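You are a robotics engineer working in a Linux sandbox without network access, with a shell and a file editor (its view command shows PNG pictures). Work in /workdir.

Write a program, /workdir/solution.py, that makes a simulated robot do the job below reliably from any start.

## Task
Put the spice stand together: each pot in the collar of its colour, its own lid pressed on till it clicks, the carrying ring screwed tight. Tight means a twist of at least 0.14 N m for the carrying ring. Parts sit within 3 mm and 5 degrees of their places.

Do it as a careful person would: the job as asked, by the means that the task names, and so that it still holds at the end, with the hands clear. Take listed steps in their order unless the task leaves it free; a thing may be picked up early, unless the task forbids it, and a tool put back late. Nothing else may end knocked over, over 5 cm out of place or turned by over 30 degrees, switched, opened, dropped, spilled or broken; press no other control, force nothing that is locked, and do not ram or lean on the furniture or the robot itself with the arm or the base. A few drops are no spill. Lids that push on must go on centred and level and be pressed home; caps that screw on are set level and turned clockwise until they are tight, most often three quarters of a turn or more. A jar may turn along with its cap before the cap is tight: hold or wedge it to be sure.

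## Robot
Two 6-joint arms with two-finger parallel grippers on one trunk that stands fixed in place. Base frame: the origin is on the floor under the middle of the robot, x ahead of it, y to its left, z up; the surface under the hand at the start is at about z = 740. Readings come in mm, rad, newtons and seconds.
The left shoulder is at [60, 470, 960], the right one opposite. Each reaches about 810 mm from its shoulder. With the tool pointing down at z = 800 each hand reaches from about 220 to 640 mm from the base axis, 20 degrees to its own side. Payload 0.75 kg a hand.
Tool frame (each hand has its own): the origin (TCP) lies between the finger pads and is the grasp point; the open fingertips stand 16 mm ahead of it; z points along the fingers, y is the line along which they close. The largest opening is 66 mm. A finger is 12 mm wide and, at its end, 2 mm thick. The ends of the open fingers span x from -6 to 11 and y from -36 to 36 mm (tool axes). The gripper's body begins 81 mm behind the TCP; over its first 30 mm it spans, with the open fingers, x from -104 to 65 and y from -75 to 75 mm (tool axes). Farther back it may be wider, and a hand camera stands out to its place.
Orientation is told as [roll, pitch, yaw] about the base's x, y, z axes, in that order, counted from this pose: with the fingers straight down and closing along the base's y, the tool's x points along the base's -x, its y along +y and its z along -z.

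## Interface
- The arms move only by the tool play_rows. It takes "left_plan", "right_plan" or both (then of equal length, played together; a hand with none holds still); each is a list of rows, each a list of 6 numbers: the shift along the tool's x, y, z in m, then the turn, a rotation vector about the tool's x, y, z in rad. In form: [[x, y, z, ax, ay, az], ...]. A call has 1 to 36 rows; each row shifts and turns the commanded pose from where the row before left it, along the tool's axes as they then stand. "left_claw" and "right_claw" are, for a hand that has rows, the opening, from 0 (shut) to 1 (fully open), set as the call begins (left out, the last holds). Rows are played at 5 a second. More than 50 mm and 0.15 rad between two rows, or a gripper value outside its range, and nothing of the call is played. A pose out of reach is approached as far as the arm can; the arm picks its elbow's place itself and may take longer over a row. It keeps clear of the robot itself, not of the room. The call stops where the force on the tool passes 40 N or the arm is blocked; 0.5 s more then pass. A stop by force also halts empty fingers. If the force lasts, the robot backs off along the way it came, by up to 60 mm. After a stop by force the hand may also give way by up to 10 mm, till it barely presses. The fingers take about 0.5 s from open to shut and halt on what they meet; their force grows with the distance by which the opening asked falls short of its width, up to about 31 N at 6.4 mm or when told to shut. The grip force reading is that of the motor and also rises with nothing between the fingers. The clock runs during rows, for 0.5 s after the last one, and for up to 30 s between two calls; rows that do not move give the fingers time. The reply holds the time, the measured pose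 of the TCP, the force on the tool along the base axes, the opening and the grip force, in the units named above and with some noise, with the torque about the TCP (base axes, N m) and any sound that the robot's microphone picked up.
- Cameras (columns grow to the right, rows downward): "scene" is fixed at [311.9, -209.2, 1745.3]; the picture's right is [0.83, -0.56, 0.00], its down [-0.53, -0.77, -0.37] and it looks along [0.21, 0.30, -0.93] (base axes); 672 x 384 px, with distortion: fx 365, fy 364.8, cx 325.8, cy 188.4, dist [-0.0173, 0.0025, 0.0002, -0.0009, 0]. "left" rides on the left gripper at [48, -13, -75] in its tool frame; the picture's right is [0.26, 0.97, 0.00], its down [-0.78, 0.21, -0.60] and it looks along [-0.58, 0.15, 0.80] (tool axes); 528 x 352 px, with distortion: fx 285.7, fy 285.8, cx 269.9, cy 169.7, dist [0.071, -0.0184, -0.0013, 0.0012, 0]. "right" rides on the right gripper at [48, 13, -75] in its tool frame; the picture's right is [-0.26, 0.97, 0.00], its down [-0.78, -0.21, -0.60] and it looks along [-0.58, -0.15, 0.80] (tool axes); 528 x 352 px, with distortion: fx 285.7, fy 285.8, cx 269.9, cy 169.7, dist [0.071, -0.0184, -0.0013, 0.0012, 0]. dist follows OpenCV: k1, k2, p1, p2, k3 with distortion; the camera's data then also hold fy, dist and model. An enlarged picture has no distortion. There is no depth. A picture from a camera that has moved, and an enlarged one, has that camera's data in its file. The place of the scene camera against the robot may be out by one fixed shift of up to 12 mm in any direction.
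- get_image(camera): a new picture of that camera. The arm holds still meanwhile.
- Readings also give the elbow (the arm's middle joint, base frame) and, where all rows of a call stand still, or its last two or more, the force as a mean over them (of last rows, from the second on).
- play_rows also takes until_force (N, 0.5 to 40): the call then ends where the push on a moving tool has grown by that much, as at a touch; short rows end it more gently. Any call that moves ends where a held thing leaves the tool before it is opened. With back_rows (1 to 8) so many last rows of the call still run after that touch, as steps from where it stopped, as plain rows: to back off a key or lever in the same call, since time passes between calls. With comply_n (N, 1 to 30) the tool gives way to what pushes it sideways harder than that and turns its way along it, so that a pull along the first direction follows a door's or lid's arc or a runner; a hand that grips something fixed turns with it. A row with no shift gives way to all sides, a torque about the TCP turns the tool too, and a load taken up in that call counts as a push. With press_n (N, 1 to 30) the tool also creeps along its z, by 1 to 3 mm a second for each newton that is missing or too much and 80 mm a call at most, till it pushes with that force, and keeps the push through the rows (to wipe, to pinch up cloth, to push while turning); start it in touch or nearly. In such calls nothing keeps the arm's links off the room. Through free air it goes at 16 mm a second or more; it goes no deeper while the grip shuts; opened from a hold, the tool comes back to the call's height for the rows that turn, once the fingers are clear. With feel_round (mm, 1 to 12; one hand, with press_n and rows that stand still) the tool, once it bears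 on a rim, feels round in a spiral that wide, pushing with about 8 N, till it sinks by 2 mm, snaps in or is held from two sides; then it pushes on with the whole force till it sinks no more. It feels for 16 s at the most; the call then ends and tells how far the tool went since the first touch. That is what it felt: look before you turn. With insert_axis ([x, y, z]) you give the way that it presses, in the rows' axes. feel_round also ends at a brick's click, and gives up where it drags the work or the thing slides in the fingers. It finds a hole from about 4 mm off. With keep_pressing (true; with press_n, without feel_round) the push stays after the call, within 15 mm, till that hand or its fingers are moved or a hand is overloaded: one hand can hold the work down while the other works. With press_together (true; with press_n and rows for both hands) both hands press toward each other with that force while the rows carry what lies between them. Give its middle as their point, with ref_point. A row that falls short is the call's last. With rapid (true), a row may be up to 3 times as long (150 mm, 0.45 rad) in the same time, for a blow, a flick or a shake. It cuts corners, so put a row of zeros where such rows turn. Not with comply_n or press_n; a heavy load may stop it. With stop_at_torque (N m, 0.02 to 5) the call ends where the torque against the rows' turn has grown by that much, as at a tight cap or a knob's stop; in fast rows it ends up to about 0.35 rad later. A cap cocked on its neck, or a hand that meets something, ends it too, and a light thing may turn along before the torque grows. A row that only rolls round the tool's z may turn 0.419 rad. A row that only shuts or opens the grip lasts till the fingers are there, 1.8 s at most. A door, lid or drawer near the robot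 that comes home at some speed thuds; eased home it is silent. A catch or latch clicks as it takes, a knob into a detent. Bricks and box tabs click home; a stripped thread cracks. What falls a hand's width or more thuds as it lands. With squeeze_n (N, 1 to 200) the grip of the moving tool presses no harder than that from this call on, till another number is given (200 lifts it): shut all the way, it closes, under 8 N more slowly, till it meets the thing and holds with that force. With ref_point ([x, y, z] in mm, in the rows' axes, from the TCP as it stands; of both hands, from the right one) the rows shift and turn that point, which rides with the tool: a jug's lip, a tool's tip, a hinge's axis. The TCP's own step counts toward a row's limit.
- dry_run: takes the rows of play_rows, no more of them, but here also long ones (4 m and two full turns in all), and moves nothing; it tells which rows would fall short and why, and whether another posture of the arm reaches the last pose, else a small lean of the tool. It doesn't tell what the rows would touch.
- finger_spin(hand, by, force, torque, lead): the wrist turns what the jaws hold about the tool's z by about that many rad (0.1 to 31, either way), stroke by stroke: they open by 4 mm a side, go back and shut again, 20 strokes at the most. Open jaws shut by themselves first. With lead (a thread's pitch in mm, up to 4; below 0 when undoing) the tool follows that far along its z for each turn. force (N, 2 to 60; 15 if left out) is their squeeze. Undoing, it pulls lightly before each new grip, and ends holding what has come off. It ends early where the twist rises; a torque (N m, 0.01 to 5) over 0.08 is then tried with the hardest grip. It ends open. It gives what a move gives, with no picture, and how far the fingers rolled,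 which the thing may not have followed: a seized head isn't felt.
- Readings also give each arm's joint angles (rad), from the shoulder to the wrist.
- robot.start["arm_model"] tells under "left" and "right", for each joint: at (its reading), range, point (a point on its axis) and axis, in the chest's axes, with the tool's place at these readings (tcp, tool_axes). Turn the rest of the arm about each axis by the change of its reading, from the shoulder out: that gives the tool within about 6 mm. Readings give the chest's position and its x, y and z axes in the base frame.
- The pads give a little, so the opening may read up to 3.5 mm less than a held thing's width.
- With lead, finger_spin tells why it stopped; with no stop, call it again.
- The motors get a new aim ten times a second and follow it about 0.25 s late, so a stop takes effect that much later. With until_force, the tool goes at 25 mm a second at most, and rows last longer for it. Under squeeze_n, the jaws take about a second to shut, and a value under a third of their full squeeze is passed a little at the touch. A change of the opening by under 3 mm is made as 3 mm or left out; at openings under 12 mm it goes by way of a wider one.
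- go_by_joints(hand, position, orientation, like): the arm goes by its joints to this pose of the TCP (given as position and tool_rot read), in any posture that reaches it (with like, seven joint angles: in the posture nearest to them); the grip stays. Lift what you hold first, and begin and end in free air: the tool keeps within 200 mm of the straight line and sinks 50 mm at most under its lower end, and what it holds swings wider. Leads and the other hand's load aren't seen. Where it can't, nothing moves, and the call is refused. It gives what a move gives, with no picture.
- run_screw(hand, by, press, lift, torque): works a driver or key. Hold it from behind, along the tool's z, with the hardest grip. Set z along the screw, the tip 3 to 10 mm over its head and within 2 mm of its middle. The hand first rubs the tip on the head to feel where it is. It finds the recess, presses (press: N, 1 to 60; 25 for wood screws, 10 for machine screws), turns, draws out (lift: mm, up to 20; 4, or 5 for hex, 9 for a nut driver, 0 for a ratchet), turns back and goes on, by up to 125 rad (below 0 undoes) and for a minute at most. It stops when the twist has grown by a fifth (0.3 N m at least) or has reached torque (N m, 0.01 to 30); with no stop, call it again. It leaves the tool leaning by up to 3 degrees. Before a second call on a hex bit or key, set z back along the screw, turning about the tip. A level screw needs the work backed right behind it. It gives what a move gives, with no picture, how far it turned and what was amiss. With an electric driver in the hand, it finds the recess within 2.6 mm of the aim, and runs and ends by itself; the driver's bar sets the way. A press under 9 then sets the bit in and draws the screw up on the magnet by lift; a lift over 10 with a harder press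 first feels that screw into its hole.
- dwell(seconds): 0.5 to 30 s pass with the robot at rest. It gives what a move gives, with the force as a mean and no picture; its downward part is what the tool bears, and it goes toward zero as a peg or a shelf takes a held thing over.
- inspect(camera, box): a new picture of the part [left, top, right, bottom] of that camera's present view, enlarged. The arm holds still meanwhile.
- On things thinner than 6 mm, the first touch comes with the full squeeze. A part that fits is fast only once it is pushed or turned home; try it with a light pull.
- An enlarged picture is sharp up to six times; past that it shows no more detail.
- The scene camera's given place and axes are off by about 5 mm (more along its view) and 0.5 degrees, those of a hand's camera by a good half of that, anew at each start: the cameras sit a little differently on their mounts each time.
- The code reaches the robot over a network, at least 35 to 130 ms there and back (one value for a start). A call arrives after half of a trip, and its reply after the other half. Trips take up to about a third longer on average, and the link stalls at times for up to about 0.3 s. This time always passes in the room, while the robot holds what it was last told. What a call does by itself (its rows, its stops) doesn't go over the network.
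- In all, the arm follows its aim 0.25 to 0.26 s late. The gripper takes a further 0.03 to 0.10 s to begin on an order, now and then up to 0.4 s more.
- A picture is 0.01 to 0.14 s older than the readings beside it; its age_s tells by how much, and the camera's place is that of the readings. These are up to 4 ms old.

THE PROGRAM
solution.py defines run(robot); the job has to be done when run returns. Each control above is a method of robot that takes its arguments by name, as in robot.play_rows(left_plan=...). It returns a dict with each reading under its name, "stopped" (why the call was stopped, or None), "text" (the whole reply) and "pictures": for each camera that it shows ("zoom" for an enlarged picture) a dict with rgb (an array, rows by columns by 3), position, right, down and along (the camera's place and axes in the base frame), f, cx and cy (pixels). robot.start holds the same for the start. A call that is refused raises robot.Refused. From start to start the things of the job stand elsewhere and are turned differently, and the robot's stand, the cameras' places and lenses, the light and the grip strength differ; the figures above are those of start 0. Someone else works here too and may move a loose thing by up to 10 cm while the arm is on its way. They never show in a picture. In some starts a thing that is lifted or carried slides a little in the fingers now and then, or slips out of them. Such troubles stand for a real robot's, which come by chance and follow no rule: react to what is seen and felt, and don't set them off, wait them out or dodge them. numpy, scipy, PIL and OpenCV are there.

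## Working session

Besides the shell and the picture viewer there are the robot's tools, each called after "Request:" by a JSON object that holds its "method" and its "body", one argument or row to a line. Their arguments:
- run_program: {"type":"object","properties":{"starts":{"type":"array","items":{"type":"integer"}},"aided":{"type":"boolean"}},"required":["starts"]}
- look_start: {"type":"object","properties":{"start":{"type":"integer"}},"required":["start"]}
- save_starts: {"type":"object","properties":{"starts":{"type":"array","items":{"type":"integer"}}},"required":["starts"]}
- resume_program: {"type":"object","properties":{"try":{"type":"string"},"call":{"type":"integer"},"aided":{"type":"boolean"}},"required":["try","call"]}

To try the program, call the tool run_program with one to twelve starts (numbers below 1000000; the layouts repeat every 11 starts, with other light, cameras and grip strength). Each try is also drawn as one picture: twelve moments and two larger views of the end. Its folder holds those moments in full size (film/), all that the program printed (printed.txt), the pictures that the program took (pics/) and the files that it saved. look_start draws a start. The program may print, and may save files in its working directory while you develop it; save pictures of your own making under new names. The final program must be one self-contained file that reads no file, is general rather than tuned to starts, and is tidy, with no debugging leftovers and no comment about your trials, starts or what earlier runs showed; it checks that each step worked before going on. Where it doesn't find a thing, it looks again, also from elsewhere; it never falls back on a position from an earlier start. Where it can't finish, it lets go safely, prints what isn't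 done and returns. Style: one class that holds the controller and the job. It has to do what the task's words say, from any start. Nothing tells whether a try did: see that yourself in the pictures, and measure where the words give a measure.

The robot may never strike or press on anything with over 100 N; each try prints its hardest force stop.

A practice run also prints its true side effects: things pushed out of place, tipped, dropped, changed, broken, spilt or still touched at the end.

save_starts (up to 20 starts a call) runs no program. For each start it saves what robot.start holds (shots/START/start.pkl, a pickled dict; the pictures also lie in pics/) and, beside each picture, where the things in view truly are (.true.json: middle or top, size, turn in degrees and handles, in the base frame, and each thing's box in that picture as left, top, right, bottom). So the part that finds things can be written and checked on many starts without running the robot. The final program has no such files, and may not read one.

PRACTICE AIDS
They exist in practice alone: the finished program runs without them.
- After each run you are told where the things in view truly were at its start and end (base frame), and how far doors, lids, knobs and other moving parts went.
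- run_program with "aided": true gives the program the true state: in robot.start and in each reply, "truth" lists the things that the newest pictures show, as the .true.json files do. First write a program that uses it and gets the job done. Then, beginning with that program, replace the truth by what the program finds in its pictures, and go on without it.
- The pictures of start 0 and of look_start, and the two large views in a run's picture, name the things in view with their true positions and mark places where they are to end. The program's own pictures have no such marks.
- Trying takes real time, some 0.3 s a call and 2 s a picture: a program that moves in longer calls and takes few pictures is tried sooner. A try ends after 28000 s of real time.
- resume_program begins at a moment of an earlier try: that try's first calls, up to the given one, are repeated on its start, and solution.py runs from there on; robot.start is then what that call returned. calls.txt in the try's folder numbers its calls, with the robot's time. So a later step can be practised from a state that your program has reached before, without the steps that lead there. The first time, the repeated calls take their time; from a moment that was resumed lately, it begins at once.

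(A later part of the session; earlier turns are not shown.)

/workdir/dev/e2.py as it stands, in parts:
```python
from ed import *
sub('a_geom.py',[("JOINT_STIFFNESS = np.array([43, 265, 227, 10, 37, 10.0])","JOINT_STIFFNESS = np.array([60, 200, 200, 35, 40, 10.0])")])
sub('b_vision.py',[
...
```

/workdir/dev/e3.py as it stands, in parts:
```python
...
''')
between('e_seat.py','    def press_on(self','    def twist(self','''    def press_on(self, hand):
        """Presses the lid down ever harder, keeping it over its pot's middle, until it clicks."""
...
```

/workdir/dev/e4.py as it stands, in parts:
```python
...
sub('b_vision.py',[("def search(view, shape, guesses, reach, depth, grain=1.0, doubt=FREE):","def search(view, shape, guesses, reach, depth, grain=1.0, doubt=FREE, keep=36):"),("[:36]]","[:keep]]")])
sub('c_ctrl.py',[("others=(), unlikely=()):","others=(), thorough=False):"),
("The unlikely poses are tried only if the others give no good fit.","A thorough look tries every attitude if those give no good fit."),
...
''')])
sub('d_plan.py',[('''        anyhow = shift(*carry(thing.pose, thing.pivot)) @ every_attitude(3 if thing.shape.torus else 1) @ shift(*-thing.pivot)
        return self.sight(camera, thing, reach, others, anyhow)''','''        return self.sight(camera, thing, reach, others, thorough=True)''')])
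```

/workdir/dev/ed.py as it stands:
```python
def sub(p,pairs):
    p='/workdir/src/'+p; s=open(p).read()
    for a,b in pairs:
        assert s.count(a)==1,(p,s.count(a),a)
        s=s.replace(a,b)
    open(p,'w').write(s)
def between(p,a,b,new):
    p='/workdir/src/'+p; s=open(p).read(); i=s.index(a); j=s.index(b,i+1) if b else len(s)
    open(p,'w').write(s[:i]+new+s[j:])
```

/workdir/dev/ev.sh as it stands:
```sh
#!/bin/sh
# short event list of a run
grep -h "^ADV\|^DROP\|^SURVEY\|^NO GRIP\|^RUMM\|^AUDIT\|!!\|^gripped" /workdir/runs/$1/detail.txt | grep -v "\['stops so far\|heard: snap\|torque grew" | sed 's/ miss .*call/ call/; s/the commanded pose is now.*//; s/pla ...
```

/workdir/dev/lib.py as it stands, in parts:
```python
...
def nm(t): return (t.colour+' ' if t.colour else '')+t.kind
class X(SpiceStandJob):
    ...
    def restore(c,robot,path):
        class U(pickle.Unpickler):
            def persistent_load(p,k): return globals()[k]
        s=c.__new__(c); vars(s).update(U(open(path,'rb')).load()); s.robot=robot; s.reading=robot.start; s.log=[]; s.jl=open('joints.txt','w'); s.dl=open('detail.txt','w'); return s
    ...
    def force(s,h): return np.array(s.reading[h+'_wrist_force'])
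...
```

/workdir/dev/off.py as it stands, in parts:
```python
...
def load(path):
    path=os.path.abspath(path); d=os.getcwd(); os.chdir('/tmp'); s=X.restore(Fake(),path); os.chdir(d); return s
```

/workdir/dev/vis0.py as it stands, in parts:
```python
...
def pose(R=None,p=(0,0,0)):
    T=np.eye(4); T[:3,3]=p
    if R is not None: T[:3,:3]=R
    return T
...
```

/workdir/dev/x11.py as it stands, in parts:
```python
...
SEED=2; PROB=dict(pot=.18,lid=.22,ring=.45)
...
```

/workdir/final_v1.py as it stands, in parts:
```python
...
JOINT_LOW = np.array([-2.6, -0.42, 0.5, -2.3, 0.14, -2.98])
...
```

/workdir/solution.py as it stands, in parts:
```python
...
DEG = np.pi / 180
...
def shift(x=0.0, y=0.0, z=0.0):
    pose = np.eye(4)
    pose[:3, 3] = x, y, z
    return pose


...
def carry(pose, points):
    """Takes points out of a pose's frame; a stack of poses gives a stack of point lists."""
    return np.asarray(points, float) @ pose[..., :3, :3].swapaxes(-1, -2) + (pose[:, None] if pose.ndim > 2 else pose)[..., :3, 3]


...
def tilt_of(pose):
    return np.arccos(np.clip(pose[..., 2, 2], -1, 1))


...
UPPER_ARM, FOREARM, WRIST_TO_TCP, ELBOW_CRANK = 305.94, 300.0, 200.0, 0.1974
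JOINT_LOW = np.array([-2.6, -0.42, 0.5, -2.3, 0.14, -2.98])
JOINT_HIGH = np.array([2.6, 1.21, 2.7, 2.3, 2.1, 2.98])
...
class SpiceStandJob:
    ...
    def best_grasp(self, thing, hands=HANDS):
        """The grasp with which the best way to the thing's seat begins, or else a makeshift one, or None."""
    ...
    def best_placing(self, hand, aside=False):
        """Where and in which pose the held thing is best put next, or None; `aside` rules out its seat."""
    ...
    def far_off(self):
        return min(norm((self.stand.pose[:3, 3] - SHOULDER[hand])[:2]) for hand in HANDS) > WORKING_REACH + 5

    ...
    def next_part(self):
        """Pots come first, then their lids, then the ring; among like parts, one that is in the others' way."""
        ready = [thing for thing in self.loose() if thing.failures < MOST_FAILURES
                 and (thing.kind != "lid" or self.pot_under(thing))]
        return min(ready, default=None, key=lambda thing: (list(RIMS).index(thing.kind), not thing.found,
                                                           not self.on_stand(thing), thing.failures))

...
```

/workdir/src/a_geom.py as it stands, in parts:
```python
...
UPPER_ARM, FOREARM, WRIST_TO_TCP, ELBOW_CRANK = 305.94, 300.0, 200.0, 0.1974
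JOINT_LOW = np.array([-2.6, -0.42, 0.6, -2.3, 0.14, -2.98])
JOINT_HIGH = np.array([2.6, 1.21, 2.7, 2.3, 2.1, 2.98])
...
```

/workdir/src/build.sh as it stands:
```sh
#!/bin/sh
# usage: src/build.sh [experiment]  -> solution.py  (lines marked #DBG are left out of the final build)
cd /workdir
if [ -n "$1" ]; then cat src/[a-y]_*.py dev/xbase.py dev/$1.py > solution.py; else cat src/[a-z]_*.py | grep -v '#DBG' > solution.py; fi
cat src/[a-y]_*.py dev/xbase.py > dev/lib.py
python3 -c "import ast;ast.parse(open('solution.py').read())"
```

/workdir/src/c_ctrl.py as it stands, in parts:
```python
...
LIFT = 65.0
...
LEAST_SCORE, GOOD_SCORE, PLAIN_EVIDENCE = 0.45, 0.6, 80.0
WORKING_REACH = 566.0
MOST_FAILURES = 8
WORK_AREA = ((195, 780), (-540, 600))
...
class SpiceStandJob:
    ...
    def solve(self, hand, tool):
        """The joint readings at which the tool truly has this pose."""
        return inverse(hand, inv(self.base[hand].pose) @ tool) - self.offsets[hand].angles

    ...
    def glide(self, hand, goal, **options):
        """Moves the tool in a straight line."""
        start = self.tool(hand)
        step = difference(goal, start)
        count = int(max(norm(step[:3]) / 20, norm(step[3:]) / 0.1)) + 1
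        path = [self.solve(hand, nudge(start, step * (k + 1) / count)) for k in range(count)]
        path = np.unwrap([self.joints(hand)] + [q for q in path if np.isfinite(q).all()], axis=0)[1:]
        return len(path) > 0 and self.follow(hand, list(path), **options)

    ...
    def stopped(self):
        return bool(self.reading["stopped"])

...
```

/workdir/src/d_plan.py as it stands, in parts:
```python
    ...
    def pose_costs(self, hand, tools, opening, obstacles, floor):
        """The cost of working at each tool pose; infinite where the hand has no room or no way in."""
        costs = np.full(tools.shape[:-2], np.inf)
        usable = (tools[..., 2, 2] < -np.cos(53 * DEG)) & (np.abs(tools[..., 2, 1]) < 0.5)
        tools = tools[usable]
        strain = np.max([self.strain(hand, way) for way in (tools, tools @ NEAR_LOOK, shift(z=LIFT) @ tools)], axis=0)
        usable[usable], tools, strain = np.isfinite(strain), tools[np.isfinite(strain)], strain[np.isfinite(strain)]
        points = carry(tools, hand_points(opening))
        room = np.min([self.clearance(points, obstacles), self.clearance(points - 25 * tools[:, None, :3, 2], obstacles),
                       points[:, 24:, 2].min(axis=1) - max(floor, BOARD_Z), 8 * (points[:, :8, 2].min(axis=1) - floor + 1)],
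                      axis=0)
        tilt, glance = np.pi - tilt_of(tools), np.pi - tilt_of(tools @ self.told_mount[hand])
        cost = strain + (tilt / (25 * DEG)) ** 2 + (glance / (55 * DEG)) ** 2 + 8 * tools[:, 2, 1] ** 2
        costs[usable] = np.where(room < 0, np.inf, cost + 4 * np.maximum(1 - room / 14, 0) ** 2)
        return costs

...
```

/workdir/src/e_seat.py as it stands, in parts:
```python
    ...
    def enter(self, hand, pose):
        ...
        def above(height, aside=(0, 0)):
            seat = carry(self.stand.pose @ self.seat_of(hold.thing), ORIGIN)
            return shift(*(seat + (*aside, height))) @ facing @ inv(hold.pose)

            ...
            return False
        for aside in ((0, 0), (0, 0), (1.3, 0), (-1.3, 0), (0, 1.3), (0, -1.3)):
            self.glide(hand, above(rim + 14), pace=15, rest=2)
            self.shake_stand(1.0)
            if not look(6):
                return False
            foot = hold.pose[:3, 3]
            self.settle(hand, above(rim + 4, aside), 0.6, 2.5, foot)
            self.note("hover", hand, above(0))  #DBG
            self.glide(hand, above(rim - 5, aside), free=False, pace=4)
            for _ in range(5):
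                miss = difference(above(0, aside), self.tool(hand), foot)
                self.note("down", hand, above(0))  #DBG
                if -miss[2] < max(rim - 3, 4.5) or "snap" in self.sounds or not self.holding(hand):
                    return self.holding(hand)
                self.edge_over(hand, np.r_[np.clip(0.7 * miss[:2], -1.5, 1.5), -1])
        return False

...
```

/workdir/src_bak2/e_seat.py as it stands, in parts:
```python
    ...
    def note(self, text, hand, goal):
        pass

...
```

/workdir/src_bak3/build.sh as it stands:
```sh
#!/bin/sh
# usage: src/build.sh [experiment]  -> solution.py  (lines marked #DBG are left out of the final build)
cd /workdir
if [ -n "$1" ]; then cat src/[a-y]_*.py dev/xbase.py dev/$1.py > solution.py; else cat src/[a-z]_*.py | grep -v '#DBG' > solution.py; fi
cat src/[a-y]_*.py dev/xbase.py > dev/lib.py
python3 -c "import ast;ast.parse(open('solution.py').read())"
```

```bash
cd /workdir/dev && python3 - <<'E'
from ed import *
sub('c_ctrl.py',[("""        return bool(self.reading["stopped"])""","""        return bool(self.reading.get("stopped"))""")])
sub('e_seat.py',[("""            self.note("hover", hand, above(0))  #DBG
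""","""            self.note("hover", hand, above(0))  #DBG
            if self.stopped():
                return False
""")])
E
cd .. && src/build.sh x9 && cp final_v1.py solution.py && cat > dev/t21.py <<'E'
import sys,importlib,os,glob,pickle
L=importlib.import_module(sys.argv[1]); globals().update(vars(L)); which=sys.argv[1]
class Fake:
    class Refused(Exception): pass
    start={}
names={v:k[:-5] for k,v in vars(L).items() if k.endswith('_GRIP')}
os.chdir('/tmp'); out={}
for f in sorted(glob.glob('/workdir/runs/038_*/state*.pkl')+glob.glob('/workdir/runs/044_*/state*.pkl')+glob.glob('/workdir/runs/046_*/state*.pkl')):
    s=X.restore(Fake(),f); th=s.next_part() if s.collar_colours else None
    if th is None or not th.found or not th.checked or s.held: continue
    if s.far_off():
        th=s.stand
    g=s.best_grasp(th); r=[nm(th),carry(th.pose,th.pivot).round().tolist()]
    if g is None: r+=[None]
    else:
        r+=[g.hand,names[g.grip],round(g.cost,1)]
        if th is not s.stand:
            s.held[g.hand]=SimpleNamespace(thing=th,pose=inv(g.local),grip=g.grip); p=s.best_placing(g.hand)
            r+=[p and p.is_seat,p and round(180-tilt_of(p.pose@g.local)/DEG),p and round(float(s.solve(g.hand,shift(z=LIFT)@p.pose@g.local)[2]),2)]
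    out[f[14:]]=r
pickle.dump(out,open('/tmp/plans_%s.pkl'%which,'wb'))
E
cd dev && (OMP_NUM_THREADS=1 timeout 560 python3 t21.py lib_old & OMP_NUM_THREADS=1 timeout 560 python3 t21.py lib; wait); python3 - <<'E'
import pickle
a,b=(pickle.load(open('/tmp/plans_%s.pkl'%w,'rb')) for w in('lib_old','lib'))
print(len(a))
for k in a:
    x,y=a[k],b[k]
    if x[2:4]!=y[2:4] or x[5:6]!=y[5:6] or (x[2] and abs(x[4]-y[4])>2.5): print(k,x[:2],[str(v) for v in x[2:]],'->',[str(v) for v in y[2:]])
import numpy as np
for p in (a,b): print(np.percentile([r[7] for r in p.values() if len(r)>7 and r[5]],[0,5,25,50]),np.percentile([r[6] for r in p.values() if len(r)>7 and r[5]],[50,75,95,100]))
E
```

```text
348
038_start113/state314.pkl ['white lid', [488.0, -102.0, 765.0]] ['right', 'KNOB', '6.2', 'True', '40', '0.61'] -> ['left', 'KNOB', '7.1', 'True', '40', '0.97']
038_start113/state424.pkl ['ring', [357.0, 109.0, 747.0]] ['right', 'STEM', '22.4', 'False', '45', '1.15'] -> ['left', 'FOOT', '50.5', 'False', '10', '1.13']
038_start113/state445.pkl ['ring', [356.0, 1.0, 788.0]] ['left', 'LOOP', '2.2', 'True', '0', '0.58'] -> ['right', 'LEANING_LOOP', '50.5', 'False', '0', '0.88']
038_start120/state384.pkl ['ring', [658.0, -147.0, 757.0]] ['right', 'STEM', '18.7', 'False', '45', '0.99'] -> ['right', 'STEM', '53.1', 'False', '30', '1.06']
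038_start120/state407.pkl ['ring', [334.0, -0.0, 789.0]] ['left', 'LOOP', '1.9', 'True', '0', '0.6'] -> ['left', 'FACE', '50.4', 'False', '0', '0.94']
044_start130/state586.pkl ['ring', [521.0, -131.0, 756.0]] ['right', 'STEM', '19.2', 'False', '45', '1.19'] -> ['right', 'LEANING_LOOP', '50.4', 'False', '10', '1.21']
044_start130/state611.pkl ['ring', [343.0, -1.0, 787.0]] ['left', 'LOOP', '2.0', 'True', '0', '0.59'] -> ['left', 'FACE', '50.4', 'False', '0', '0.9']
044_start130/state693.pkl ['ring', [378.0, -166.0, 792.0]] ['left', 'LOOP', '7.5', 'True', '0', '0.59'] -> ['right', 'LEANING_LOOP', '50.4', 'False', '30', '1.06']
044_start130/state711.pkl ['ring', [382.0, -173.0, 783.0]] ['left', 'LOOP', '8.1', 'True', '0', '0.57'] -> ['right', 'LEANING_LOOP', '50.4', 'False', '30', '1.06']
044_start130/state753.pkl ['ring', [325.0, 0.0, 748.0]] ['right', 'STEM', '19.6', 'False', '45', '1.18'] -> ['left', 'STEM', '50.4', 'False', '10', '1.29']
044_start130/state775.pkl ['ring', [343.0, -3.0, 787.0]] ['left', 'LOOP', '2.0', 'True', '0', '0.59'] -> ['right', 'FACE', '50.4', 'False', '0', '0.88']
044_start131/state382.pkl ['ring', [658.0, -146.0, 757.0]] ['right', 'STEM', '19.0', 'False', '45', '1.0'] -> ['right', 'STEM', '53.1', 'False', '30', '1.07']
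044_start131/state404.pkl ['ring', [335.0, 1.0, 787.0]] ['left', 'LOOP', '2.0', 'True', '0', '0.59'] -> ['right', 'LEANING_LOOP', '50.4', 'False', '0', '0.96']
044_start132/state529.pkl ['ring', [652.0, -195.0, 758.0]] ['right', 'STEM', '34.2', 'False', '25', '1.31'] -> ['right', 'STEM', '52.6', 'False', '0', '0.96']
044_start132/state553.pkl ['ring', [320.0, -140.0, 747.0]] ['right', 'STEM', '21.4', 'False', '45', '1.22'] -> ['right', 'LEANING_LOOP', '50.4', 'False', '10', '1.46']
044_start132/state575.pkl ['ring', [322.0, 2.0, 748.0]] ['right', 'STEM', '21.3', 'False', '45', '1.22'] -> ['right', 'LEANING_LOOP', '50.5', 'False', '10', '1.46']
044_start132/state596.pkl ['ring', [337.0, 0.0, 787.0]] ['left', 'LOOP', '2.0', 'True', '0', '0.6'] -> ['left', 'FACE', '50.4', 'False', '0', '0.93']
044_start135/state532.pkl ['white lid', [490.0, -102.0, 765.0]] ['right', 'KNOB', '6.9', 'True', '40', '0.55'] -> ['left', 'KNOB', '7.3', 'True', '40', '0.94']
044_start135/state625.pkl ['ring', [341.0, -139.0, 747.0]] ['right', 'STEM', '21.5', 'False', '45', '1.15'] -> ['right', 'STEM', '50.4', 'False', '10', '1.38']
044_start135/state648.pkl ['ring', [355.0, 1.0, 788.0]] ['left', 'LOOP', '2.3', 'True', '0', '0.57'] -> ['right', 'FACE', '50.5', 'False', '0', '1.59']
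044_start135/state814.pkl ['ring', [328.0, -5.0, 750.0]] ['left', 'STEM', '26.8', 'False', '50', '1.95'] -> ['right', 'FOOT', '50.4', 'False', '10', '1.15']
044_start135/state836.pkl ['ring', [340.0, -0.0, 749.0]] ['left', 'STEM', '20.3', 'False', '45', '1.89'] -> ['right', 'STEM', '50.4', 'False', '10', '1.26']
044_start135/state858.pkl ['ring', [353.0, 112.0, 788.0]] ['left', 'LOOP', '2.3', 'True', '0', '0.57'] -> ['left', 'FACE', '50.4', 'False', '0', '1.45']
044_start136/state611.pkl ['white lid', [429.0, -176.0, 765.0]] ['right', 'KNOB', '7.4', 'True', '45', '0.7'] -> ['right', 'KNOB', '7.5', 'False', '5', '0.89']
[0.55   0.5935 0.7    0.76  ] [ 5.   21.25 40.   50.  ]
[0.61  0.668 0.8   0.85 ] [10. 25. 41. 50.]
```

```bash
cd /workdir/dev && python3 - <<'E'
from ed import *
sub('a_geom.py',[("-0.42, 0.6, -2.3","-0.42, 0.5, -2.3")])
sub('c_ctrl.py',[("WORKING_REACH = 566.0\n","WORKING_REACH, WORKING_ELBOW = 566.0, 0.72\n")])
sub('d_plan.py',[('''        """The cost of working at each tool pose; infinite where the hand has no room or no way in."""
''','''        """The cost of working at each tool pose; infinite where the hand has no room or no way in.

        A nearly straight arm is shunned, because its joints' friction then reads as a large force.
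        """
'''),
("""        cost = strain + (tilt / (25 * DEG)) ** 2 + (glance / (55 * DEG)) ** 2 + 8 * tools[:, 2, 1] ** 2
""","""        stretch = np.maximum(WORKING_ELBOW - self.solve(hand, tools)[:, 2], 0)
        cost = strain + (stretch / 0.06) ** 2 + (tilt / (25 * DEG)) ** 2 + (glance / (55 * DEG)) ** 2 + 8 * tools[:, 2, 1] ** 2
""")])
E
sed -i 's/shift(z=LIFT)@p.pose@g.local/p.pose@g.local/' t21.py; cd .. && src/build.sh x9 && cp final_v1.py solution.py; cd dev && (OMP_NUM_THREADS=1 timeout 560 python3 t21.py lib_old & OMP_NUM_THREADS=1 timeout 560 python3 t21.py lib; wait); cat > t22.py <<'E'
import pickle
a,b=(pickle.load(open('/tmp/plans_%s.pkl'%w,'rb')) for w in('lib_old','lib'))
print(len(a))
for k in a:
    x,y=a[k],b[k]
    if x[2:4]!=y[2:4] or x[5:6]!=y[5:6] or (x[2] and abs(x[4]-y[4])>1.5): print(k,x[:2],[str(v) for v in x[2:]],'->',[str(v) for v in y[2:]])
import numpy as np
for p in (a,b): print(np.percentile([r[7] for r in p.values() if len(r)>7 and r[5]],[0,5,25,50]),np.percentile([r[6] for r in p.values() if len(r)>7 and r[5]],[50,75,95,100]))
print(sorted(r[7] for r in b.values() if len(r)>7 and r[5] and r[0]=='ring'))
E
python3 t22.py
```

```text
348
038_start111/state157.pkl ['red pot', [653.0, -52.0, 769.0]] ['right', 'POT', '16.4', 'False', '40', '1.07'] -> ['right', 'POT', '18.3', 'False', '40', '1.07']
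038_start112/state313.pkl ['white lid', [423.0, -124.0, 765.0]] ['left', 'KNOB', '5.9', 'True', '35', '1.19'] -> ['left', 'KNOB', '7.8', 'True', '35', '1.19']
044_start135/state532.pkl ['white lid', [490.0, -102.0, 765.0]] ['right', 'KNOB', '6.9', 'True', '40', '0.63'] -> ['left', 'KNOB', '7.0', 'True', '40', '0.98']
[0.63 0.72 0.81 0.86] [ 5.   21.25 40.   50.  ]
[0.68   0.7335 0.81   0.86  ] [ 5.   25.   43.25 50.  ]
[0.77, 0.78, 0.78, 0.78, 0.79, 0.79, 0.79, 0.8, 0.8, 0.8, 0.8, 0.81, 0.82, 0.83, 0.83, 0.83, 0.84, 0.84, 0.84, 0.84, 0.84, 0.85, 0.85, 0.85, 0.85, 0.86, 0.86, 0.87, 0.88, 0.88]
```

```bash
cd /workdir/dev && python3 - <<'E'
from ed import *
sub('c_ctrl.py',[('''        """Moves the tool in a straight line."""''','''        """Moves the tool in a straight line, as far as that doesn't stretch the arm out."""'''),
("[q for q in path if np.isfinite(q).all()]","[q for q in path if q[2] > JOINT_LOW[2] - 0.05]")])
E
cat x11.py; sed -i 's/^SEED *= *[0-9]*/SEED=3/' x11.py; grep -n SEED x11.py; cd .. && src/build.sh x11
```

```text
class Y(X):
    """drops things on purpose, to test the recovery"""
    def play(s,hand,rows,opening=None,**o):
        if not hasattr(s,'rng'): s.rng=np.random.default_rng(int(abs(s.robot.start['left_position'][0]*10+s.robot.start['right_position'][1]*777))+SEED); s.dropped={}
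        fr=sys._getframe(1); st=[]
        while fr: st.append(fr.f_code.co_name); fr=fr.f_back
        if hand in s.held and s.holding(hand) and opening is None and len(rows)>3 and not o and 'unload' not in st:
            th=s.held[hand].thing; P=s.tool(hand)@s.held[hand].pose
            w=PROB[th.kind]*(1 if 'enter' in st and 'travel' in st else .3 if 'enter' in st and 'settle' not in st and P[2,3]>s.stand.pose[2,3]+s.seat_of(th)[2,3]+25 else .12 if 'lift' in st or 'travel' in st else 0)
            if s.dropped.get(id(th),0)<1 and s.rng.random()<w:
                s.dropped[id(th)]=1; n=len(rows); k=int(s.rng.integers(max(n-7,0),n-2)) if 'travel' in st else int(s.rng.integers(0,n-2))
                rows=np.array(rows); a=s.rng.normal(size=2)*.004
                if k: super().play(hand,rows[:k])
                super().play(hand,[rows[k]+np.r_[a,0,0,0,0],rows[k+1]-np.r_[a,0,0,0,0]],opening=s.opening(hand)+14)
                s.wait(hand,2); s.wait(hand,4,opening=0); s.anchor(hand); s.call('get_image',camera='scene')
                t=next((t for k2,t in s.truth.items() if k2 in TN and TN[k2][0] is th.shape and TN[k2][1]==th.colour),None)
                s.p('DROP',nm(th),'#%d'%s.n,'rel',np.array(t['centre'])-s.stand.pose[:3,3],'tilt',t['tilt'],loud=True)
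                return False
        return super().play(hand,rows,opening,**o)
    def candidates(s,chart,shape,on):
        if s.n>50 and not hasattr(chart,'saved'):
            chart.saved=1; pickle.dump(dict(view={k:v for k,v in vars(chart).items() if k not in('tones','maps','known','rgb')}|{'rgb':cv2.imencode('.jpg',chart.rgb,[1,97])[1]},truth=dict(s.truth),stand=(s.stand.shape,s.stand.pose),sought=[nm(t) for t in s.loose() if not t.checked]),open('chart%03d.pkl'%s.n,'wb'))
        return super().candidates(chart,shape,on)
SEED=2; PROB=dict(pot=.18,lid=.22,ring=.45)
def run(robot):
    s=Y(robot)
    try: s.run()
    finally: s.save()
5:        if not hasattr(s,'rng'): s.rng=np.random.default_rng(int(abs(s.robot.start['left_position'][0]*10+s.robot.start['right_position'][1]*777))+SEED); s.dropped={}
25:SEED=3; PROB=dict(pot=.18,lid=.22,ring=.45)
```

Request:
{"method": "run_program", "body": {
  "starts": [220,221,222,223,224,225,226,227,228,229,230],
  "aided": true
}}

```text
start 220: the program ran to its end; ended at 1147 s after 774 calls; force stops 0; side effects: none; picture: runs/050_start220/film.png
truly, at the start (base frame, mm): round spice stand middle [537.0, 129.0, 766.0], turned 82.0 degrees; red spice pot middle [673.0, -81.0, 769.0], turned 55.0 degrees; green spice pot middle [585.0, 277.0, 769.0], turned -53.0 degrees; blue spice pot middle [527.0, -230.0, 769.0], turned -85.0 degrees; white spice pot middle [616.0, 409.0, 769.0], turned 21.0 degrees; red pot lid middle [508.0, 349.0, 764.0], turned -17.0 degrees; green pot lid middle [434.0, -146.0, 764.0], turned -129.0 degrees; blue pot lid middle [490.0, 455.0, 764.0], turned -87.0 degrees; white pot lid middle [409.0, -58.0, 764.0], turned 72.0 degrees; carrying ring middle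 [642.0, -197.0, 759.0], turned -158.0 degrees; grey felt board middle [549.0, 137.0, 750.0], turned -90.0 degrees
truly, at the end (base frame, mm): round spice stand middle [517.0, 144.0, 766.0], turned 80.0 degrees; red spice pot middle [471.0, 112.0, 777.0], turned 91.0 degrees; green spice pot middle [486.0, 189.0, 777.0], turned -78.0 degrees; blue spice pot middle [563.0, 176.0, 777.0], turned -170.0 degrees; white spice pot middle [549.0, 98.0, 777.0], turned -174.0 degrees; red pot lid middle [471.0, 112.0, 805.0], turned -119.0 degrees; green pot lid middle [486.0, 189.0, 805.0], turned -81.0 degrees; blue pot lid middle [563.0, 176.0, 805.0], turned 98.0 degrees; white pot lid middle [549.0, 98.0, 805.0], turned 170.0 degrees; carrying ring middle [517.0, 144.0, 821.0], turned 158.0 degrees
DROP white pot #96 rel [ 23.9 -48.   27. ] tilt 0
   !! 257 play_rows 362.2 ['heard: thud']
DROP blue lid #261 rel [ 40.6 107.8  14. ] tilt 0
DROP green lid #303 rel [ -92.6 -290.1   14. ] tilt 0
DROP white lid #349 rel [ 25.8 -48.4  56. ] tilt 0
   !! 638 play_rows 887.3 ['stopped in row 7 (left hand): the held thing left the tool; the commanded pose is now the measured one']
The spice stand is put together.

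start 221: the program ran to its end; ended at 1479 s after 846 calls; force stops 0; side effects: none; picture: runs/050_start221/film.png
truly, at the start (base frame, mm): round spice stand middle [546.0, 77.0, 766.0], turned -90.0 degrees; red spice pot middle [648.0, -55.0, 769.0], turned -179.0 degrees; green spice pot middle [601.0, 237.0, 769.0], turned -90.0 degrees; blue spice pot middle [661.0, -232.0, 769.0], turned 118.0 degrees; white spice pot middle [638.0, 343.0, 769.0], turned 145.0 degrees; red pot lid middle [476.0, 397.0, 764.0], turned -120.0 degrees; green pot lid middle [426.0, -110.0, 764.0], turned 110.0 degrees; blue pot lid middle [410.0, 262.0, 764.0], turned 42.0 degrees; white pot lid middle [440.0, -188.0, 764.0], turned -39.0 degrees; carrying ring middle [530.0, -298.0, 758.0], turned 22.0 degrees; grey felt board middle [546.0, 77.0, 750.0], turned -90.0 degrees
truly, at the end (base frame, mm): round spice stand middle [539.0, 83.0, 766.0], turned -87.0 degrees; red spice pot middle [576.0, 125.0, 777.0], turned -61.0 degrees; green spice pot middle [581.0, 45.0, 777.0], turned 160.0 degrees; blue spice pot middle [502.0, 41.0, 777.0], turned 134.0 degrees; white spice pot middle [497.0, 119.0, 777.0], turned 168.0 degrees; red pot lid middle [576.0, 125.0, 805.0], turned 125.0 degrees; green pot lid middle [581.0, 45.0, 805.0], turned 20.0 degrees; blue pot lid middle [502.0, 41.0, 805.0], turned 151.0 degrees; white pot lid middle [497.0, 119.0, 805.0], turned 148.0 degrees; carrying ring middle [539.0, 83.0, 821.0], turned -57.0 degrees
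DROP white pot #210 rel [-10.7  60.3  34. ] tilt 21
DROP red pot #299 rel [32.9 38.9 27. ] tilt 0
DROP green lid #342 rel [  55.9 -158.1   14. ] tilt 0
DROP blue lid #386 rel [-41.2 -54.4  52. ] tilt 122
DROP white lid #527 rel [-81.  -60.1  20. ] tilt 115
The spice stand is put together.

start 222: the program ran to its end; ended at 1641 s after 933 calls; force stops 0; side effects: none; picture: runs/050_start222/film.png
truly, at the start (base frame, mm): round spice stand middle [536.0, 113.0, 766.0], turned -85.0 degrees; red spice pot middle [669.0, -50.0, 769.0], turned 105.0 degrees; green spice pot middle [680.0, 264.0, 769.0], turned -43.0 degrees; blue spice pot middle [521.0, -309.0, 765.0], turned -126.0 degrees; white spice pot middle [652.0, 350.0, 769.0], turned -19.0 degrees; red pot lid middle [476.0, 395.0, 764.0], turned 15.0 degrees; green pot lid middle [489.0, -207.0, 764.0], turned -31.0 degrees; blue pot lid middle [423.0, -31.0, 764.0], turned -163.0 degrees; white pot lid middle [423.0, -126.0, 764.0], turned -163.0 degrees; carrying ring middle [588.0, -266.0, 759.0], turned -100.0 degrees; grey felt board middle [559.0, 88.0, 750.0], turned -90.0 degrees
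truly, at the end (base frame, mm): round spice stand middle [517.0, 132.0, 766.0], turned -87.0 degrees; red spice pot middle [554.0, 175.0, 777.0], turned 108.0 degrees; green spice pot middle [559.0, 95.0, 777.0], turned -143.0 degrees; blue spice pot middle [480.0, 91.0, 777.0], turned -68.0 degrees; white spice pot middle [475.0, 171.0, 777.0], turned 92.0 degrees; red pot lid middle [554.0, 175.0, 805.0], turned 92.0 degrees; green pot lid middle [559.0, 95.0, 805.0], turned 97.0 degrees; blue pot lid middle [480.0, 91.0, 805.0], turned 81.0 degrees; white pot lid middle [475.0, 171.0, 805.0], turned 140.0 degrees; carrying ring middle [517.0, 132.0, 821.0], turned 168.0 degrees
DROP blue pot #237 rel [ -84.  -108.6   24. ] tilt 90
DROP green lid #391 rel [-39.4 -82.6  20. ] tilt 115
DROP red lid #510 rel [64.4 87.5 13. ] tilt 133
   !! 674 play_rows 1216.2 ['stopped in row 7 (left hand): the held thing left the tool; the commanded pose is now the measured one']
ADV red lid FAILED  #661 1216
DROP ring #779 rel [-116.7  -77.5    3. ] tilt 102
The spice stand is put together.

start 223: the program ran to its end; ended at 2089 s after 977 calls; force stops 0; side effects: none; picture: runs/050_start223/film.png
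truly, at the start (base frame, mm): round spice stand middle [560.0, 34.0, 766.0], turned 90.0 degrees; red spice pot middle [700.0, 202.0, 769.0], turned 76.0 degrees; green spice pot middle [588.0, 239.0, 769.0], turned -129.0 degrees; blue spice pot middle [579.0, -221.0, 769.0], turned 73.0 degrees; white spice pot middle [614.0, 361.0, 769.0], turned 84.0 degrees; red pot lid middle [464.0, 277.0, 764.0], turned 173.0 degrees; green pot lid middle [412.0, -183.0, 764.0], turned 40.0 degrees; blue pot lid middle [485.0, 376.0, 764.0], turned -140.0 degrees; white pot lid middle [488.0, -105.0, 764.0], turned -152.0 degrees; carrying ring middle [681.0, -224.0, 757.0], turned -140.0 degrees; grey felt board middle [559.0, 49.0, 750.0], turned -92.0 degrees
truly, at the end (base frame, mm): round spice stand middle [557.0, 49.0, 766.0], turned 87.0 degrees; red spice pot middle [515.0, 12.0, 777.0], turned 149.0 degrees; green spice pot middle [520.0, 91.0, 777.0], turned -44.0 degrees; blue spice pot middle [600.0, 86.0, 777.0], turned -39.0 degrees; white spice pot middle [595.0, 7.0, 777.0], turned -8.0 degrees; red pot lid middle [515.0, 12.0, 805.0], turned 49.0 degrees; green pot lid middle [520.0, 91.0, 805.0], turned 17.0 degrees; blue pot lid middle [600.0, 86.0, 805.0], turned 67.0 degrees; white pot lid middle [595.0, 7.0, 805.0], turned -94.0 degrees; carrying ring middle [557.0, 49.0, 821.0], turned 132.0 degrees
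DROP red lid #279 rel [-47.7 -50.4  56.1] tilt 0
DROP green lid #466 rel [ -90.8 -293.7   14. ] tilt 0
DROP ring #562 rel [ 194.3 -319.2    7. ] tilt 84
ADV ring FAILED  #648 1205
The spice stand is put together.

start 224: the program ran to its end; ended at 3085 s after 1537 calls; force stops 0; side effects: none; picture: runs/050_start224/film.png
truly, at the start (base frame, mm): round spice stand middle [560.0, 25.0, 766.0], turned -90.0 degrees; red spice pot middle [588.0, 205.0, 769.0], turned 55.0 degrees; green spice pot middle [690.0, 214.0, 769.0], turned -137.0 degrees; blue spice pot middle [530.0, -207.0, 769.0], turned 93.0 degrees; white spice pot middle [600.0, 297.0, 769.0], turned 139.0 degrees; red pot lid middle [430.0, 181.0, 764.0], turned 148.0 degrees; green pot lid middle [487.0, -288.0, 764.0], turned -24.0 degrees; blue pot lid middle [437.0, 281.0, 764.0], turned 49.0 degrees; white pot lid middle [439.0, -178.0, 764.0], turned 57.0 degrees; carrying ring middle [614.0, -292.0, 759.0], turned 154.0 degrees; grey felt board middle [560.0, 25.0, 750.0], turned -90.0 degrees
truly, at the end (base frame, mm): round spice stand middle [551.0, 36.0, 766.0], turned -90.0 degrees; red spice pot middle [590.0, 76.0, 777.0], turned 88.0 degrees; green spice pot middle [591.0, -3.0, 777.0], turned -122.0 degrees; blue spice pot middle [512.0, -4.0, 777.0], turned -27.0 degrees; white spice pot middle [511.0, 76.0, 777.0], turned -33.0 degrees; red pot lid middle [590.0, 76.0, 805.0], turned 58.0 degrees; green pot lid middle [591.0, -3.0, 805.0], turned 60.0 degrees; blue pot lid middle [512.0, -4.0, 805.0], turned -56.0 degrees; white pot lid middle [201.0, 160.0, 753.0], turned -68.0 degrees; carrying ring middle [551.0, 36.0, 821.0], turned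 166.0 degrees
DROP blue pot #163 rel [-33.8 -34.9  36. ] tilt 31
DROP white pot #235 rel [19.1 90.  27. ] tilt 0
   !! 264 play_rows 403.9 ['stopped in row 7 (left hand): the held thing left the tool; the commanded pose is now the measured one']
ADV white pot FAILED  #254 404
DROP red pot #370 rel [78.3 80.6 28. ] tilt 33
   !! 405 play_rows 597.8 ['stopped in row 7 (left hand): the held thing left the tool; the commanded pose is now the measured one']
ADV red pot FAILED  #389 598
DROP white lid #508 rel [-287.6   61.     3. ] tilt 133
DROP green lid #582 rel [ 54.2 -95.8  15. ] tilt 3
ADV white lid FAILED  #602 862
   !! 698 play_rows 1104.5 ['stopped in row 6 (right hand): the held thing left the tool; the commanded pose is now the measured one']
ADV green lid FAILED  #685 1104
ADV white lid FAILED  #1002 1828
SURVEY #1100 rounds 24 visited ['l-', 'l-', 'l-', 'l-', 'l-', 'l-'] lost: ['white lid']
DROP ring #1307 rel [-131.7 -237.    -1. ] tilt 95
SURVEY #1410 rounds 22 visited ['r+', 'l-', 'l-', 'l-', 'l-', 'l-', 'l-'] lost: ['white lid']
Not in place: white lid

start 225: the program ran to its end; ended at 2692 s after 1357 calls; force stops 0; side effects: none; picture: runs/050_start225/film.png
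truly, at the start (base frame, mm): round spice stand middle [543.0, 13.0, 766.0], turned -88.0 degrees; red spice pot middle [672.0, 68.0, 769.0], turned -94.0 degrees; green spice pot middle [635.0, -131.0, 769.0], turned 99.0 degrees; blue spice pot middle [624.0, -349.0, 769.0], turned 89.0 degrees; white spice pot middle [531.0, 352.0, 769.0], turned -127.0 degrees; red pot lid middle [456.0, 245.0, 764.0], turned -171.0 degrees; green pot lid middle [460.0, -276.0, 764.0], turned 166.0 degrees; blue pot lid middle [417.0, 161.0, 764.0], turned 112.0 degrees; white pot lid middle [404.0, -150.0, 764.0], turned -130.0 degrees; carrying ring middle [525.0, -151.0, 759.0], turned -72.0 degrees; grey felt board middle [543.0, 13.0, 750.0], turned -88.0 degrees
truly, at the end (base frame, mm): round spice stand middle [532.0, 24.0, 766.0], turned -88.0 degrees; red spice pot middle [570.0, 65.0, 777.0], turned -177.0 degrees; green spice pot middle [573.0, -14.0, 777.0], turned 134.0 degrees; blue spice pot middle [494.0, -17.0, 777.0], turned 76.0 degrees; white spice pot middle [490.0, 61.0, 777.0], turned -156.0 degrees; red pot lid middle [570.0, 65.0, 805.0], turned -93.0 degrees; green pot lid middle [573.0, -14.0, 805.0], turned 92.0 degrees; blue pot lid middle [494.0, -17.0, 805.0], turned -40.0 degrees; white pot lid middle [490.0, 61.0, 805.0], turned 7.0 degrees; carrying ring middle [532.0, 24.0, 821.0], turned 123.0 degrees
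DROP blue lid #75 rel [-178.7    5.9    5. ] tilt 0
DROP white pot #265 rel [ 50.2 265.7  19. ] tilt 0
DROP white lid #379 rel [ 0.9 58.7 21. ] tilt 133
ADV white lid FAILED  #542 907
ADV white lid FAILED  #850 1697
DROP ring #1117 rel [64.4 86.9 10. ] tilt 93
The spice stand is put together.

start 226: the program ran to its end; ended at 1153 s after 653 calls; force stops 0; side effects: none; picture: runs/050_start226/film.png
truly, at the start (base frame, mm): round spice stand middle [560.0, 75.0, 766.0], turned -90.0 degrees; red spice pot middle [593.0, -100.0, 769.0], turned -114.0 degrees; green spice pot middle [587.0, 212.0, 769.0], turned -78.0 degrees; blue spice pot middle [672.0, -214.0, 769.0], turned 43.0 degrees; white spice pot middle [554.0, 415.0, 769.0], turned 39.0 degrees; red pot lid middle [419.0, 317.0, 764.0], turned -173.0 degrees; green pot lid middle [512.0, -322.0, 760.0], turned 68.0 degrees; blue pot lid middle [459.0, 389.0, 764.0], turned 157.0 degrees; white pot lid middle [482.0, -150.0, 764.0], turned 47.0 degrees; carrying ring middle [617.0, -312.0, 754.0], turned 67.0 degrees; grey felt board middle [560.0, 75.0, 750.0], turned -90.0 degrees
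truly, at the end (base frame, mm): round spice stand middle [553.0, 78.0, 766.0], turned -94.0 degrees; red spice pot middle [594.0, 115.0, 777.0], turned -13.0 degrees; green spice pot middle [590.0, 37.0, 777.0], turned -139.0 degrees; blue spice pot middle [511.0, 41.0, 777.0], turned 65.0 degrees; white spice pot middle [516.0, 120.0, 777.0], turned 7.0 degrees; red pot lid middle [594.0, 115.0, 805.0], turned 78.0 degrees; green pot lid middle [590.0, 37.0, 805.0], turned -142.0 degrees; blue pot lid middle [511.0, 41.0, 805.0], turned 79.0 degrees; white pot lid middle [516.0, 120.0, 805.0], turned 105.0 degrees; carrying ring middle [553.0, 78.0, 821.0], turned 147.0 degrees
DROP ring #471 rel [-67.5  -9.2  57. ] tilt 0
The spice stand is put together.

start 227: the program ran to its end; ended at 1325 s after 724 calls; force stops 0; side effects: none; picture: runs/050_start227/film.png
truly, at the start (base frame, mm): round spice stand middle [551.0, 22.0, 766.0], turned -91.0 degrees; red spice pot middle [601.0, -176.0, 769.0], turned 82.0 degrees; green spice pot middle [608.0, 216.0, 769.0], turned -100.0 degrees; blue spice pot middle [571.0, -373.0, 765.0], turned 21.0 degrees; white spice pot middle [541.0, 306.0, 769.0], turned 115.0 degrees; red pot lid middle [428.0, 195.0, 764.0], turned -10.0 degrees; green pot lid middle [446.0, -107.0, 764.0], turned 173.0 degrees; blue pot lid middle [459.0, 301.0, 764.0], turned 46.0 degrees; white pot lid middle [476.0, -367.0, 761.0], turned -168.0 degrees; carrying ring middle [587.0, -278.0, 759.0], turned -155.0 degrees; grey felt board middle [551.0, 22.0, 750.0], turned -91.0 degrees
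truly, at the end (base frame, mm): round spice stand middle [549.0, 31.0, 766.0], turned -87.0 degrees; red spice pot middle [587.0, 73.0, 777.0], turned -3.0 degrees; green spice pot middle [590.0, -6.0, 777.0], turned -112.0 degrees; blue spice pot middle [511.0, -11.0, 777.0], turned -172.0 degrees; white spice pot middle [508.0, 68.0, 777.0], turned 88.0 degrees; red pot lid middle [587.0, 73.0, 805.0], turned -127.0 degrees; green pot lid middle [590.0, -6.0, 805.0], turned 146.0 degrees; blue pot lid middle [511.0, -11.0, 805.0], turned -153.0 degrees; white pot lid middle [508.0, 68.0, 805.0], turned -1.0 degrees; carrying ring middle [549.0, 31.0, 821.0], turned 122.0 degrees
DROP blue lid #338 rel [12.3  1.1 27.1] tilt 117
The spice stand is put together.

start 228: the program ran to its end; ended at 926 s after 626 calls; force stops 0; side effects: none; picture: runs/050_start228/film.png
truly, at the start (base frame, mm): round spice stand middle [537.0, 50.0, 766.0], turned -92.0 degrees; red spice pot middle [638.0, -129.0, 769.0], turned 137.0 degrees; green spice pot middle [596.0, 208.0, 769.0], turned -92.0 degrees; blue spice pot middle [636.0, -282.0, 769.0], turned -171.0 degrees; white spice pot middle [543.0, 285.0, 769.0], turned 3.0 degrees; red pot lid middle [401.0, 232.0, 764.0], turned -145.0 degrees; green pot lid middle [438.0, -229.0, 764.0], turned -142.0 degrees; blue pot lid middle [478.0, 256.0, 764.0], turned -92.0 degrees; white pot lid middle [407.0, -84.0, 764.0], turned -51.0 degrees; carrying ring middle [628.0, -209.0, 759.0], turned 133.0 degrees; grey felt board middle [537.0, 50.0, 750.0], turned -92.0 degrees
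truly, at the end (base frame, mm): round spice stand middle [531.0, 58.0, 766.0], turned -91.0 degrees; red spice pot middle [571.0, 98.0, 777.0], turned -104.0 degrees; green spice pot middle [570.0, 18.0, 777.0], turned 140.0 degrees; blue spice pot middle [491.0, 19.0, 777.0], turned -175.0 degrees; white spice pot middle [493.0, 99.0, 777.0], turned -28.0 degrees; red pot lid middle [571.0, 98.0, 805.0], turned 109.0 degrees; green pot lid middle [570.0, 18.0, 805.0], turned 142.0 degrees; blue pot lid middle [491.0, 19.0, 805.0], turned 162.0 degrees; white pot lid middle [493.0, 99.0, 805.0], turned -172.0 degrees; carrying ring middle [531.0, 58.0, 821.0], turned -16.0 degrees
DROP blue pot #147 rel [  16.8 -104.9   24. ] tilt 14
DROP green pot #241 rel [ 40.6 -42.5  27. ] tilt 0
DROP ring #472 rel [-174.3 -103.7   -1. ] tilt 95
The spice stand is put together.

start 229: the program ran to its end; ended at 3553 s after 1592 calls; force stops 1, the hardest at 64 N; side effects: none; picture: runs/050_start229/film.png
truly, at the start (base frame, mm): round spice stand middle [552.0, 100.0, 766.0], turned -6.0 degrees; red spice pot middle [611.0, -48.0, 769.0], turned -88.0 degrees; green spice pot middle [622.0, 274.0, 769.0], turned 101.0 degrees; blue spice pot middle [605.0, -286.0, 765.0], turned 93.0 degrees; white spice pot middle [568.0, 357.0, 769.0], turned -122.0 degrees; red pot lid middle [476.0, 421.0, 764.0], turned -176.0 degrees; green pot lid middle [423.0, -180.0, 764.0], turned 112.0 degrees; blue pot lid middle [443.0, 241.0, 764.0], turned 85.0 degrees; white pot lid middle [414.0, -38.0, 764.0], turned 7.0 degrees; carrying ring middle [522.0, -135.0, 759.0], turned -8.0 degrees; grey felt board middle [551.0, 110.0, 750.0], turned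 -88.0 degrees
truly, at the end (base frame, mm): round spice stand middle [545.0, 107.0, 766.0], turned -7.0 degrees; red spice pot middle [512.0, 152.0, 777.0], turned 72.0 degrees; green spice pot middle [589.0, 142.0, 777.0], turned -176.0 degrees; blue spice pot middle [580.0, 62.0, 777.0], turned -163.0 degrees; white spice pot middle [501.0, 73.0, 777.0], turned -129.0 degrees; red pot lid middle [512.0, 152.0, 805.0], turned 155.0 degrees; green pot lid middle [589.0, 142.0, 805.0], turned 15.0 degrees; blue pot lid middle [604.0, 101.0, 783.0], turned -53.0 degrees; white pot lid middle [501.0, 73.0, 805.0], turned 75.0 degrees; carrying ring middle [545.0, 107.0, 821.0], turned -22.0 degrees
DROP blue pot #253 rel [  95.2 -417.9   15.1] tilt 17
DROP blue lid #372 rel [ 61.  -11.6  34.1] tilt 65
ADV blue lid FAILED  #448 786
SURVEY #646 rounds 24 visited ['l-', 'l-', 'l-', 'l-', 'l-', 'l-'] lost: ['blue lid']
DROP red lid #663 rel [-33.8  43.6  56. ] tilt 0
ADV blue lid FAILED  #747 1539
SURVEY #989 rounds 22 visited ['l-', 'l-', 'l-', 'l-', 'l-', 'l-'] lost: ['blue lid']
ADV blue lid FAILED  #1143 2441
   !! 1210 play_rows 2601.2 ['the left wrist leant on something, up to 24 N', 'stopped in row 7 (left hand): the force on the tool passed its limit at 64 N (the readings are from after the ']
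   !! 1211 play_rows 2605.3 ['the left wrist leant on something, up to 4 N']
DROP ring #1404 rel [-171.4 -136.6   39. ] tilt 0
Not in place: blue lid

start 230: the program ran to its end; ended at 884 s after 573 calls; force stops 0; side effects: none; picture: runs/050_start230/film.png
truly, at the start (base frame, mm): round spice stand middle [539.0, 115.0, 766.0], turned -94.0 degrees; red spice pot middle [685.0, 129.0, 769.0], turned -101.0 degrees; green spice pot middle [639.0, 295.0, 769.0], turned 63.0 degrees; blue spice pot middle [594.0, -108.0, 769.0], turned -92.0 degrees; white spice pot middle [540.0, 461.0, 769.0], turned 80.0 degrees; red pot lid middle [422.0, 401.0, 764.0], turned 105.0 degrees; green pot lid middle [486.0, -50.0, 764.0], turned -23.0 degrees; blue pot lid middle [472.0, 294.0, 764.0], turned -25.0 degrees; white pot lid middle [443.0, -218.0, 764.0], turned -134.0 degrees; carrying ring middle [654.0, -149.0, 759.0], turned -24.0 degrees; grey felt board middle [549.0, 139.0, 750.0], turned -92.0 degrees
truly, at the end (base frame, mm): round spice stand middle [514.0, 134.0, 766.0], turned -96.0 degrees; red spice pot middle [558.0, 170.0, 777.0], turned -153.0 degrees; green spice pot middle [549.0, 91.0, 777.0], turned 26.0 degrees; blue spice pot middle [470.0, 99.0, 777.0], turned -38.0 degrees; white spice pot middle [480.0, 179.0, 777.0], turned 42.0 degrees; red pot lid middle [558.0, 170.0, 805.0], turned -37.0 degrees; green pot lid middle [549.0, 91.0, 805.0], turned -90.0 degrees; blue pot lid middle [470.0, 99.0, 805.0], turned -107.0 degrees; white pot lid middle [480.0, 179.0, 805.0], turned -30.0 degrees; carrying ring middle [514.0, 134.0, 821.0], turned 144.0 degrees
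DROP green pot #159 rel [122.  162.4  19. ] tilt 0
DROP white lid #343 rel [-143.5  -42.4    6. ] tilt 6
The spice stand is put together.
```

```bash
cd /workdir && cp final_v1.py solution.py; sed -n '/^120[0-9] \|^121[0-6] /p' runs/050_start229/joints.txt | cut -c1-250; dev/ev.sh 050_start229 | sed -n 14,60p
```

```text
1203 2576.4 l travel<park<take_turn<charts<survey<surv aim [ 0.002 -0.26   2.059 -0.021  1.279 -0.022] q [-0.002 -0.236  2.07  -0.016  1.276 -0.023] p [341.6 469.4 987.3] F [-1.3  0.8 -3.5] M [  2. -15.  -1.] w 65.9
1204 2579.2 r travel<face<charts<survey<survey<take_st aim [ 1.012 -0.226  2.17  -0.028  1.021  0.006] q [ 1.011 -0.222  2.169 -0.03   1.023  0.007] p [ 225.  -213.2  959.4] F [ 2.  -0.4  3.3] M [-16.  12.  -3.] w 65.9
1209 2599.3 r travel<park<take_turn<visit<visit<follow aim [ 0.005 -0.263  2.076 -0.022  1.282 -0.008] q [ 0.01  -0.239  2.093 -0.026  1.276 -0.005] p [ 338.9 -469.   982.9] F [ 1.2  0.9 -3.7] M [  4. -23.  -2.] w 65.9
1210 2601.2 l travel<face<<genexpr><visit<visit<follow aim [ 2.034 -0.32   2.521 -0.09   1.517  2.505] q [ 0.555 -0.265  2.201 -0.044  1.344  0.7  ] p [257.8 586.  960.2] F [-3.2 -1.7 -1.6] M [-17.  10.  -1.] w 65.9
1211 2605.3 l travel<face<<genexpr><visit<visit<follow aim [-0.621  0.568  1.303 -0.023  1.086 -0.028] q [-0.614  0.588  1.288 -0.     1.1   -0.031] p [497.4 165.1 889. ] F [-5.4  4.2  1.4] M [10. 15.  3.] w 65.9
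1213 2610.7 l travel<face<<genexpr><visit<visit<follow aim [-0.676  0.536  1.268  0.07   1.137 -0.112] q [-0.668  0.588  1.269  0.091  1.131 -0.11 ] p [489.6 154.6 894.5] F [-0.7  0.9 -3.6] M [-14. -11.  -3.] w 65.9
1215 2615.9 l travel<face<<genexpr><visit<visit<follow aim [-0.571  0.531  1.269 -0.147  1.142  0.071] q [-0.572  0.586  1.262 -0.122  1.147  0.059] p [496.5 166.1 898.1] F [-0.3  0.2 -5.2] M [ -5. -16.   1.] w 65.9
ADV blue pot ok  #238 433
gripped blue pot left POT at 0 cost 2.6 tilt 15 w 46.6 call 276
ADV blue pot ok seated #264 475
gripped green lid right KNOB at 0 cost 7.7 tilt 5 w 13.7 call 306
ADV green lid ok  #295 511
gripped green lid left KNOB at 0 cost 0.9 tilt 5 w 13.7 call 330
ADV green lid ok seated #318 562
gripped blue lid left KNOB at 0 cost 1.3 tilt 15 w 13.7 call 364
DROP blue lid #372 rel [ 61.  -11.6  34.1] tilt 65
ADV blue lid FAILED  #355 591
SURVEY #448 rounds 19 visited ['l+'] lost: []
NO GRIP blue lid 448
ADV blue lid FAILED  #448 786
AUDIT True 458
SURVEY #545 rounds 22 visited ['r+', 'l-', 'l-', 'l-', 'l+'] lost: []
NO GRIP blue lid 545
ADV blue lid FAILED  #545 1030
SURVEY #646 rounds 24 visited ['l-', 'l-', 'l-', 'l-', 'l-', 'l-'] lost: ['blue lid']
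gripped red lid left KNOB at 0 cost 0.8 tilt 5 w 13.7 call 655
DROP red lid #663 rel [-33.8  43.6  56. ] tilt 0
ADV red lid FAILED  #646 1324
SURVEY #747 rounds 21 visited ['l+', 'l+'] lost: []
NO GRIP blue lid 747
ADV blue lid FAILED  #747 1539
AUDIT True 757
SURVEY #828 rounds 19 visited ['l+'] lost: []
gripped red lid left KNOB at 0 cost 0.8 tilt 5 w 13.7 call 836
ADV red lid ok seated #828 1765
gripped white lid left KNOB at 0 cost 1.3 tilt 15 w 13.7 call 868
ADV white lid ok seated #858 1810
NO GRIP blue lid 896
ADV blue lid FAILED  #893 1818
SURVEY #989 rounds 22 visited ['l-', 'l-', 'l-', 'l-', 'l-', 'l-'] lost: ['blue lid']
RUMMAGE blue lid True [59.2 -8.4 33.5] 65 992
NO GRIP blue lid 992
ADV blue lid FAILED  #992 2067
SURVEY #1063 rounds 19 visited ['l+'] lost: []
NO GRIP blue lid 1065
ADV blue lid FAILED  #1063 2241
SURVEY #1143 rounds 19 visited ['l-', 'l-', 'l+'] lost: []
NO GRIP blue lid 1145
ADV blue lid FAILED  #1143 2441
   !! 1210  2601.2 ['the left wrist leant on something, up to 24 N', 'stopped in row 7 (left hand): the force on the tool passed its limit at 64 N (th
   !! 1211  2605.3 ['the left wrist leant on something, up to 4 N']
SURVEY #1216 rounds 19 visited ['l-', 'l-', 'l+'] lost: []
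NO GRIP blue lid 1216
ADV blue lid FAILED  #1216 2616
```

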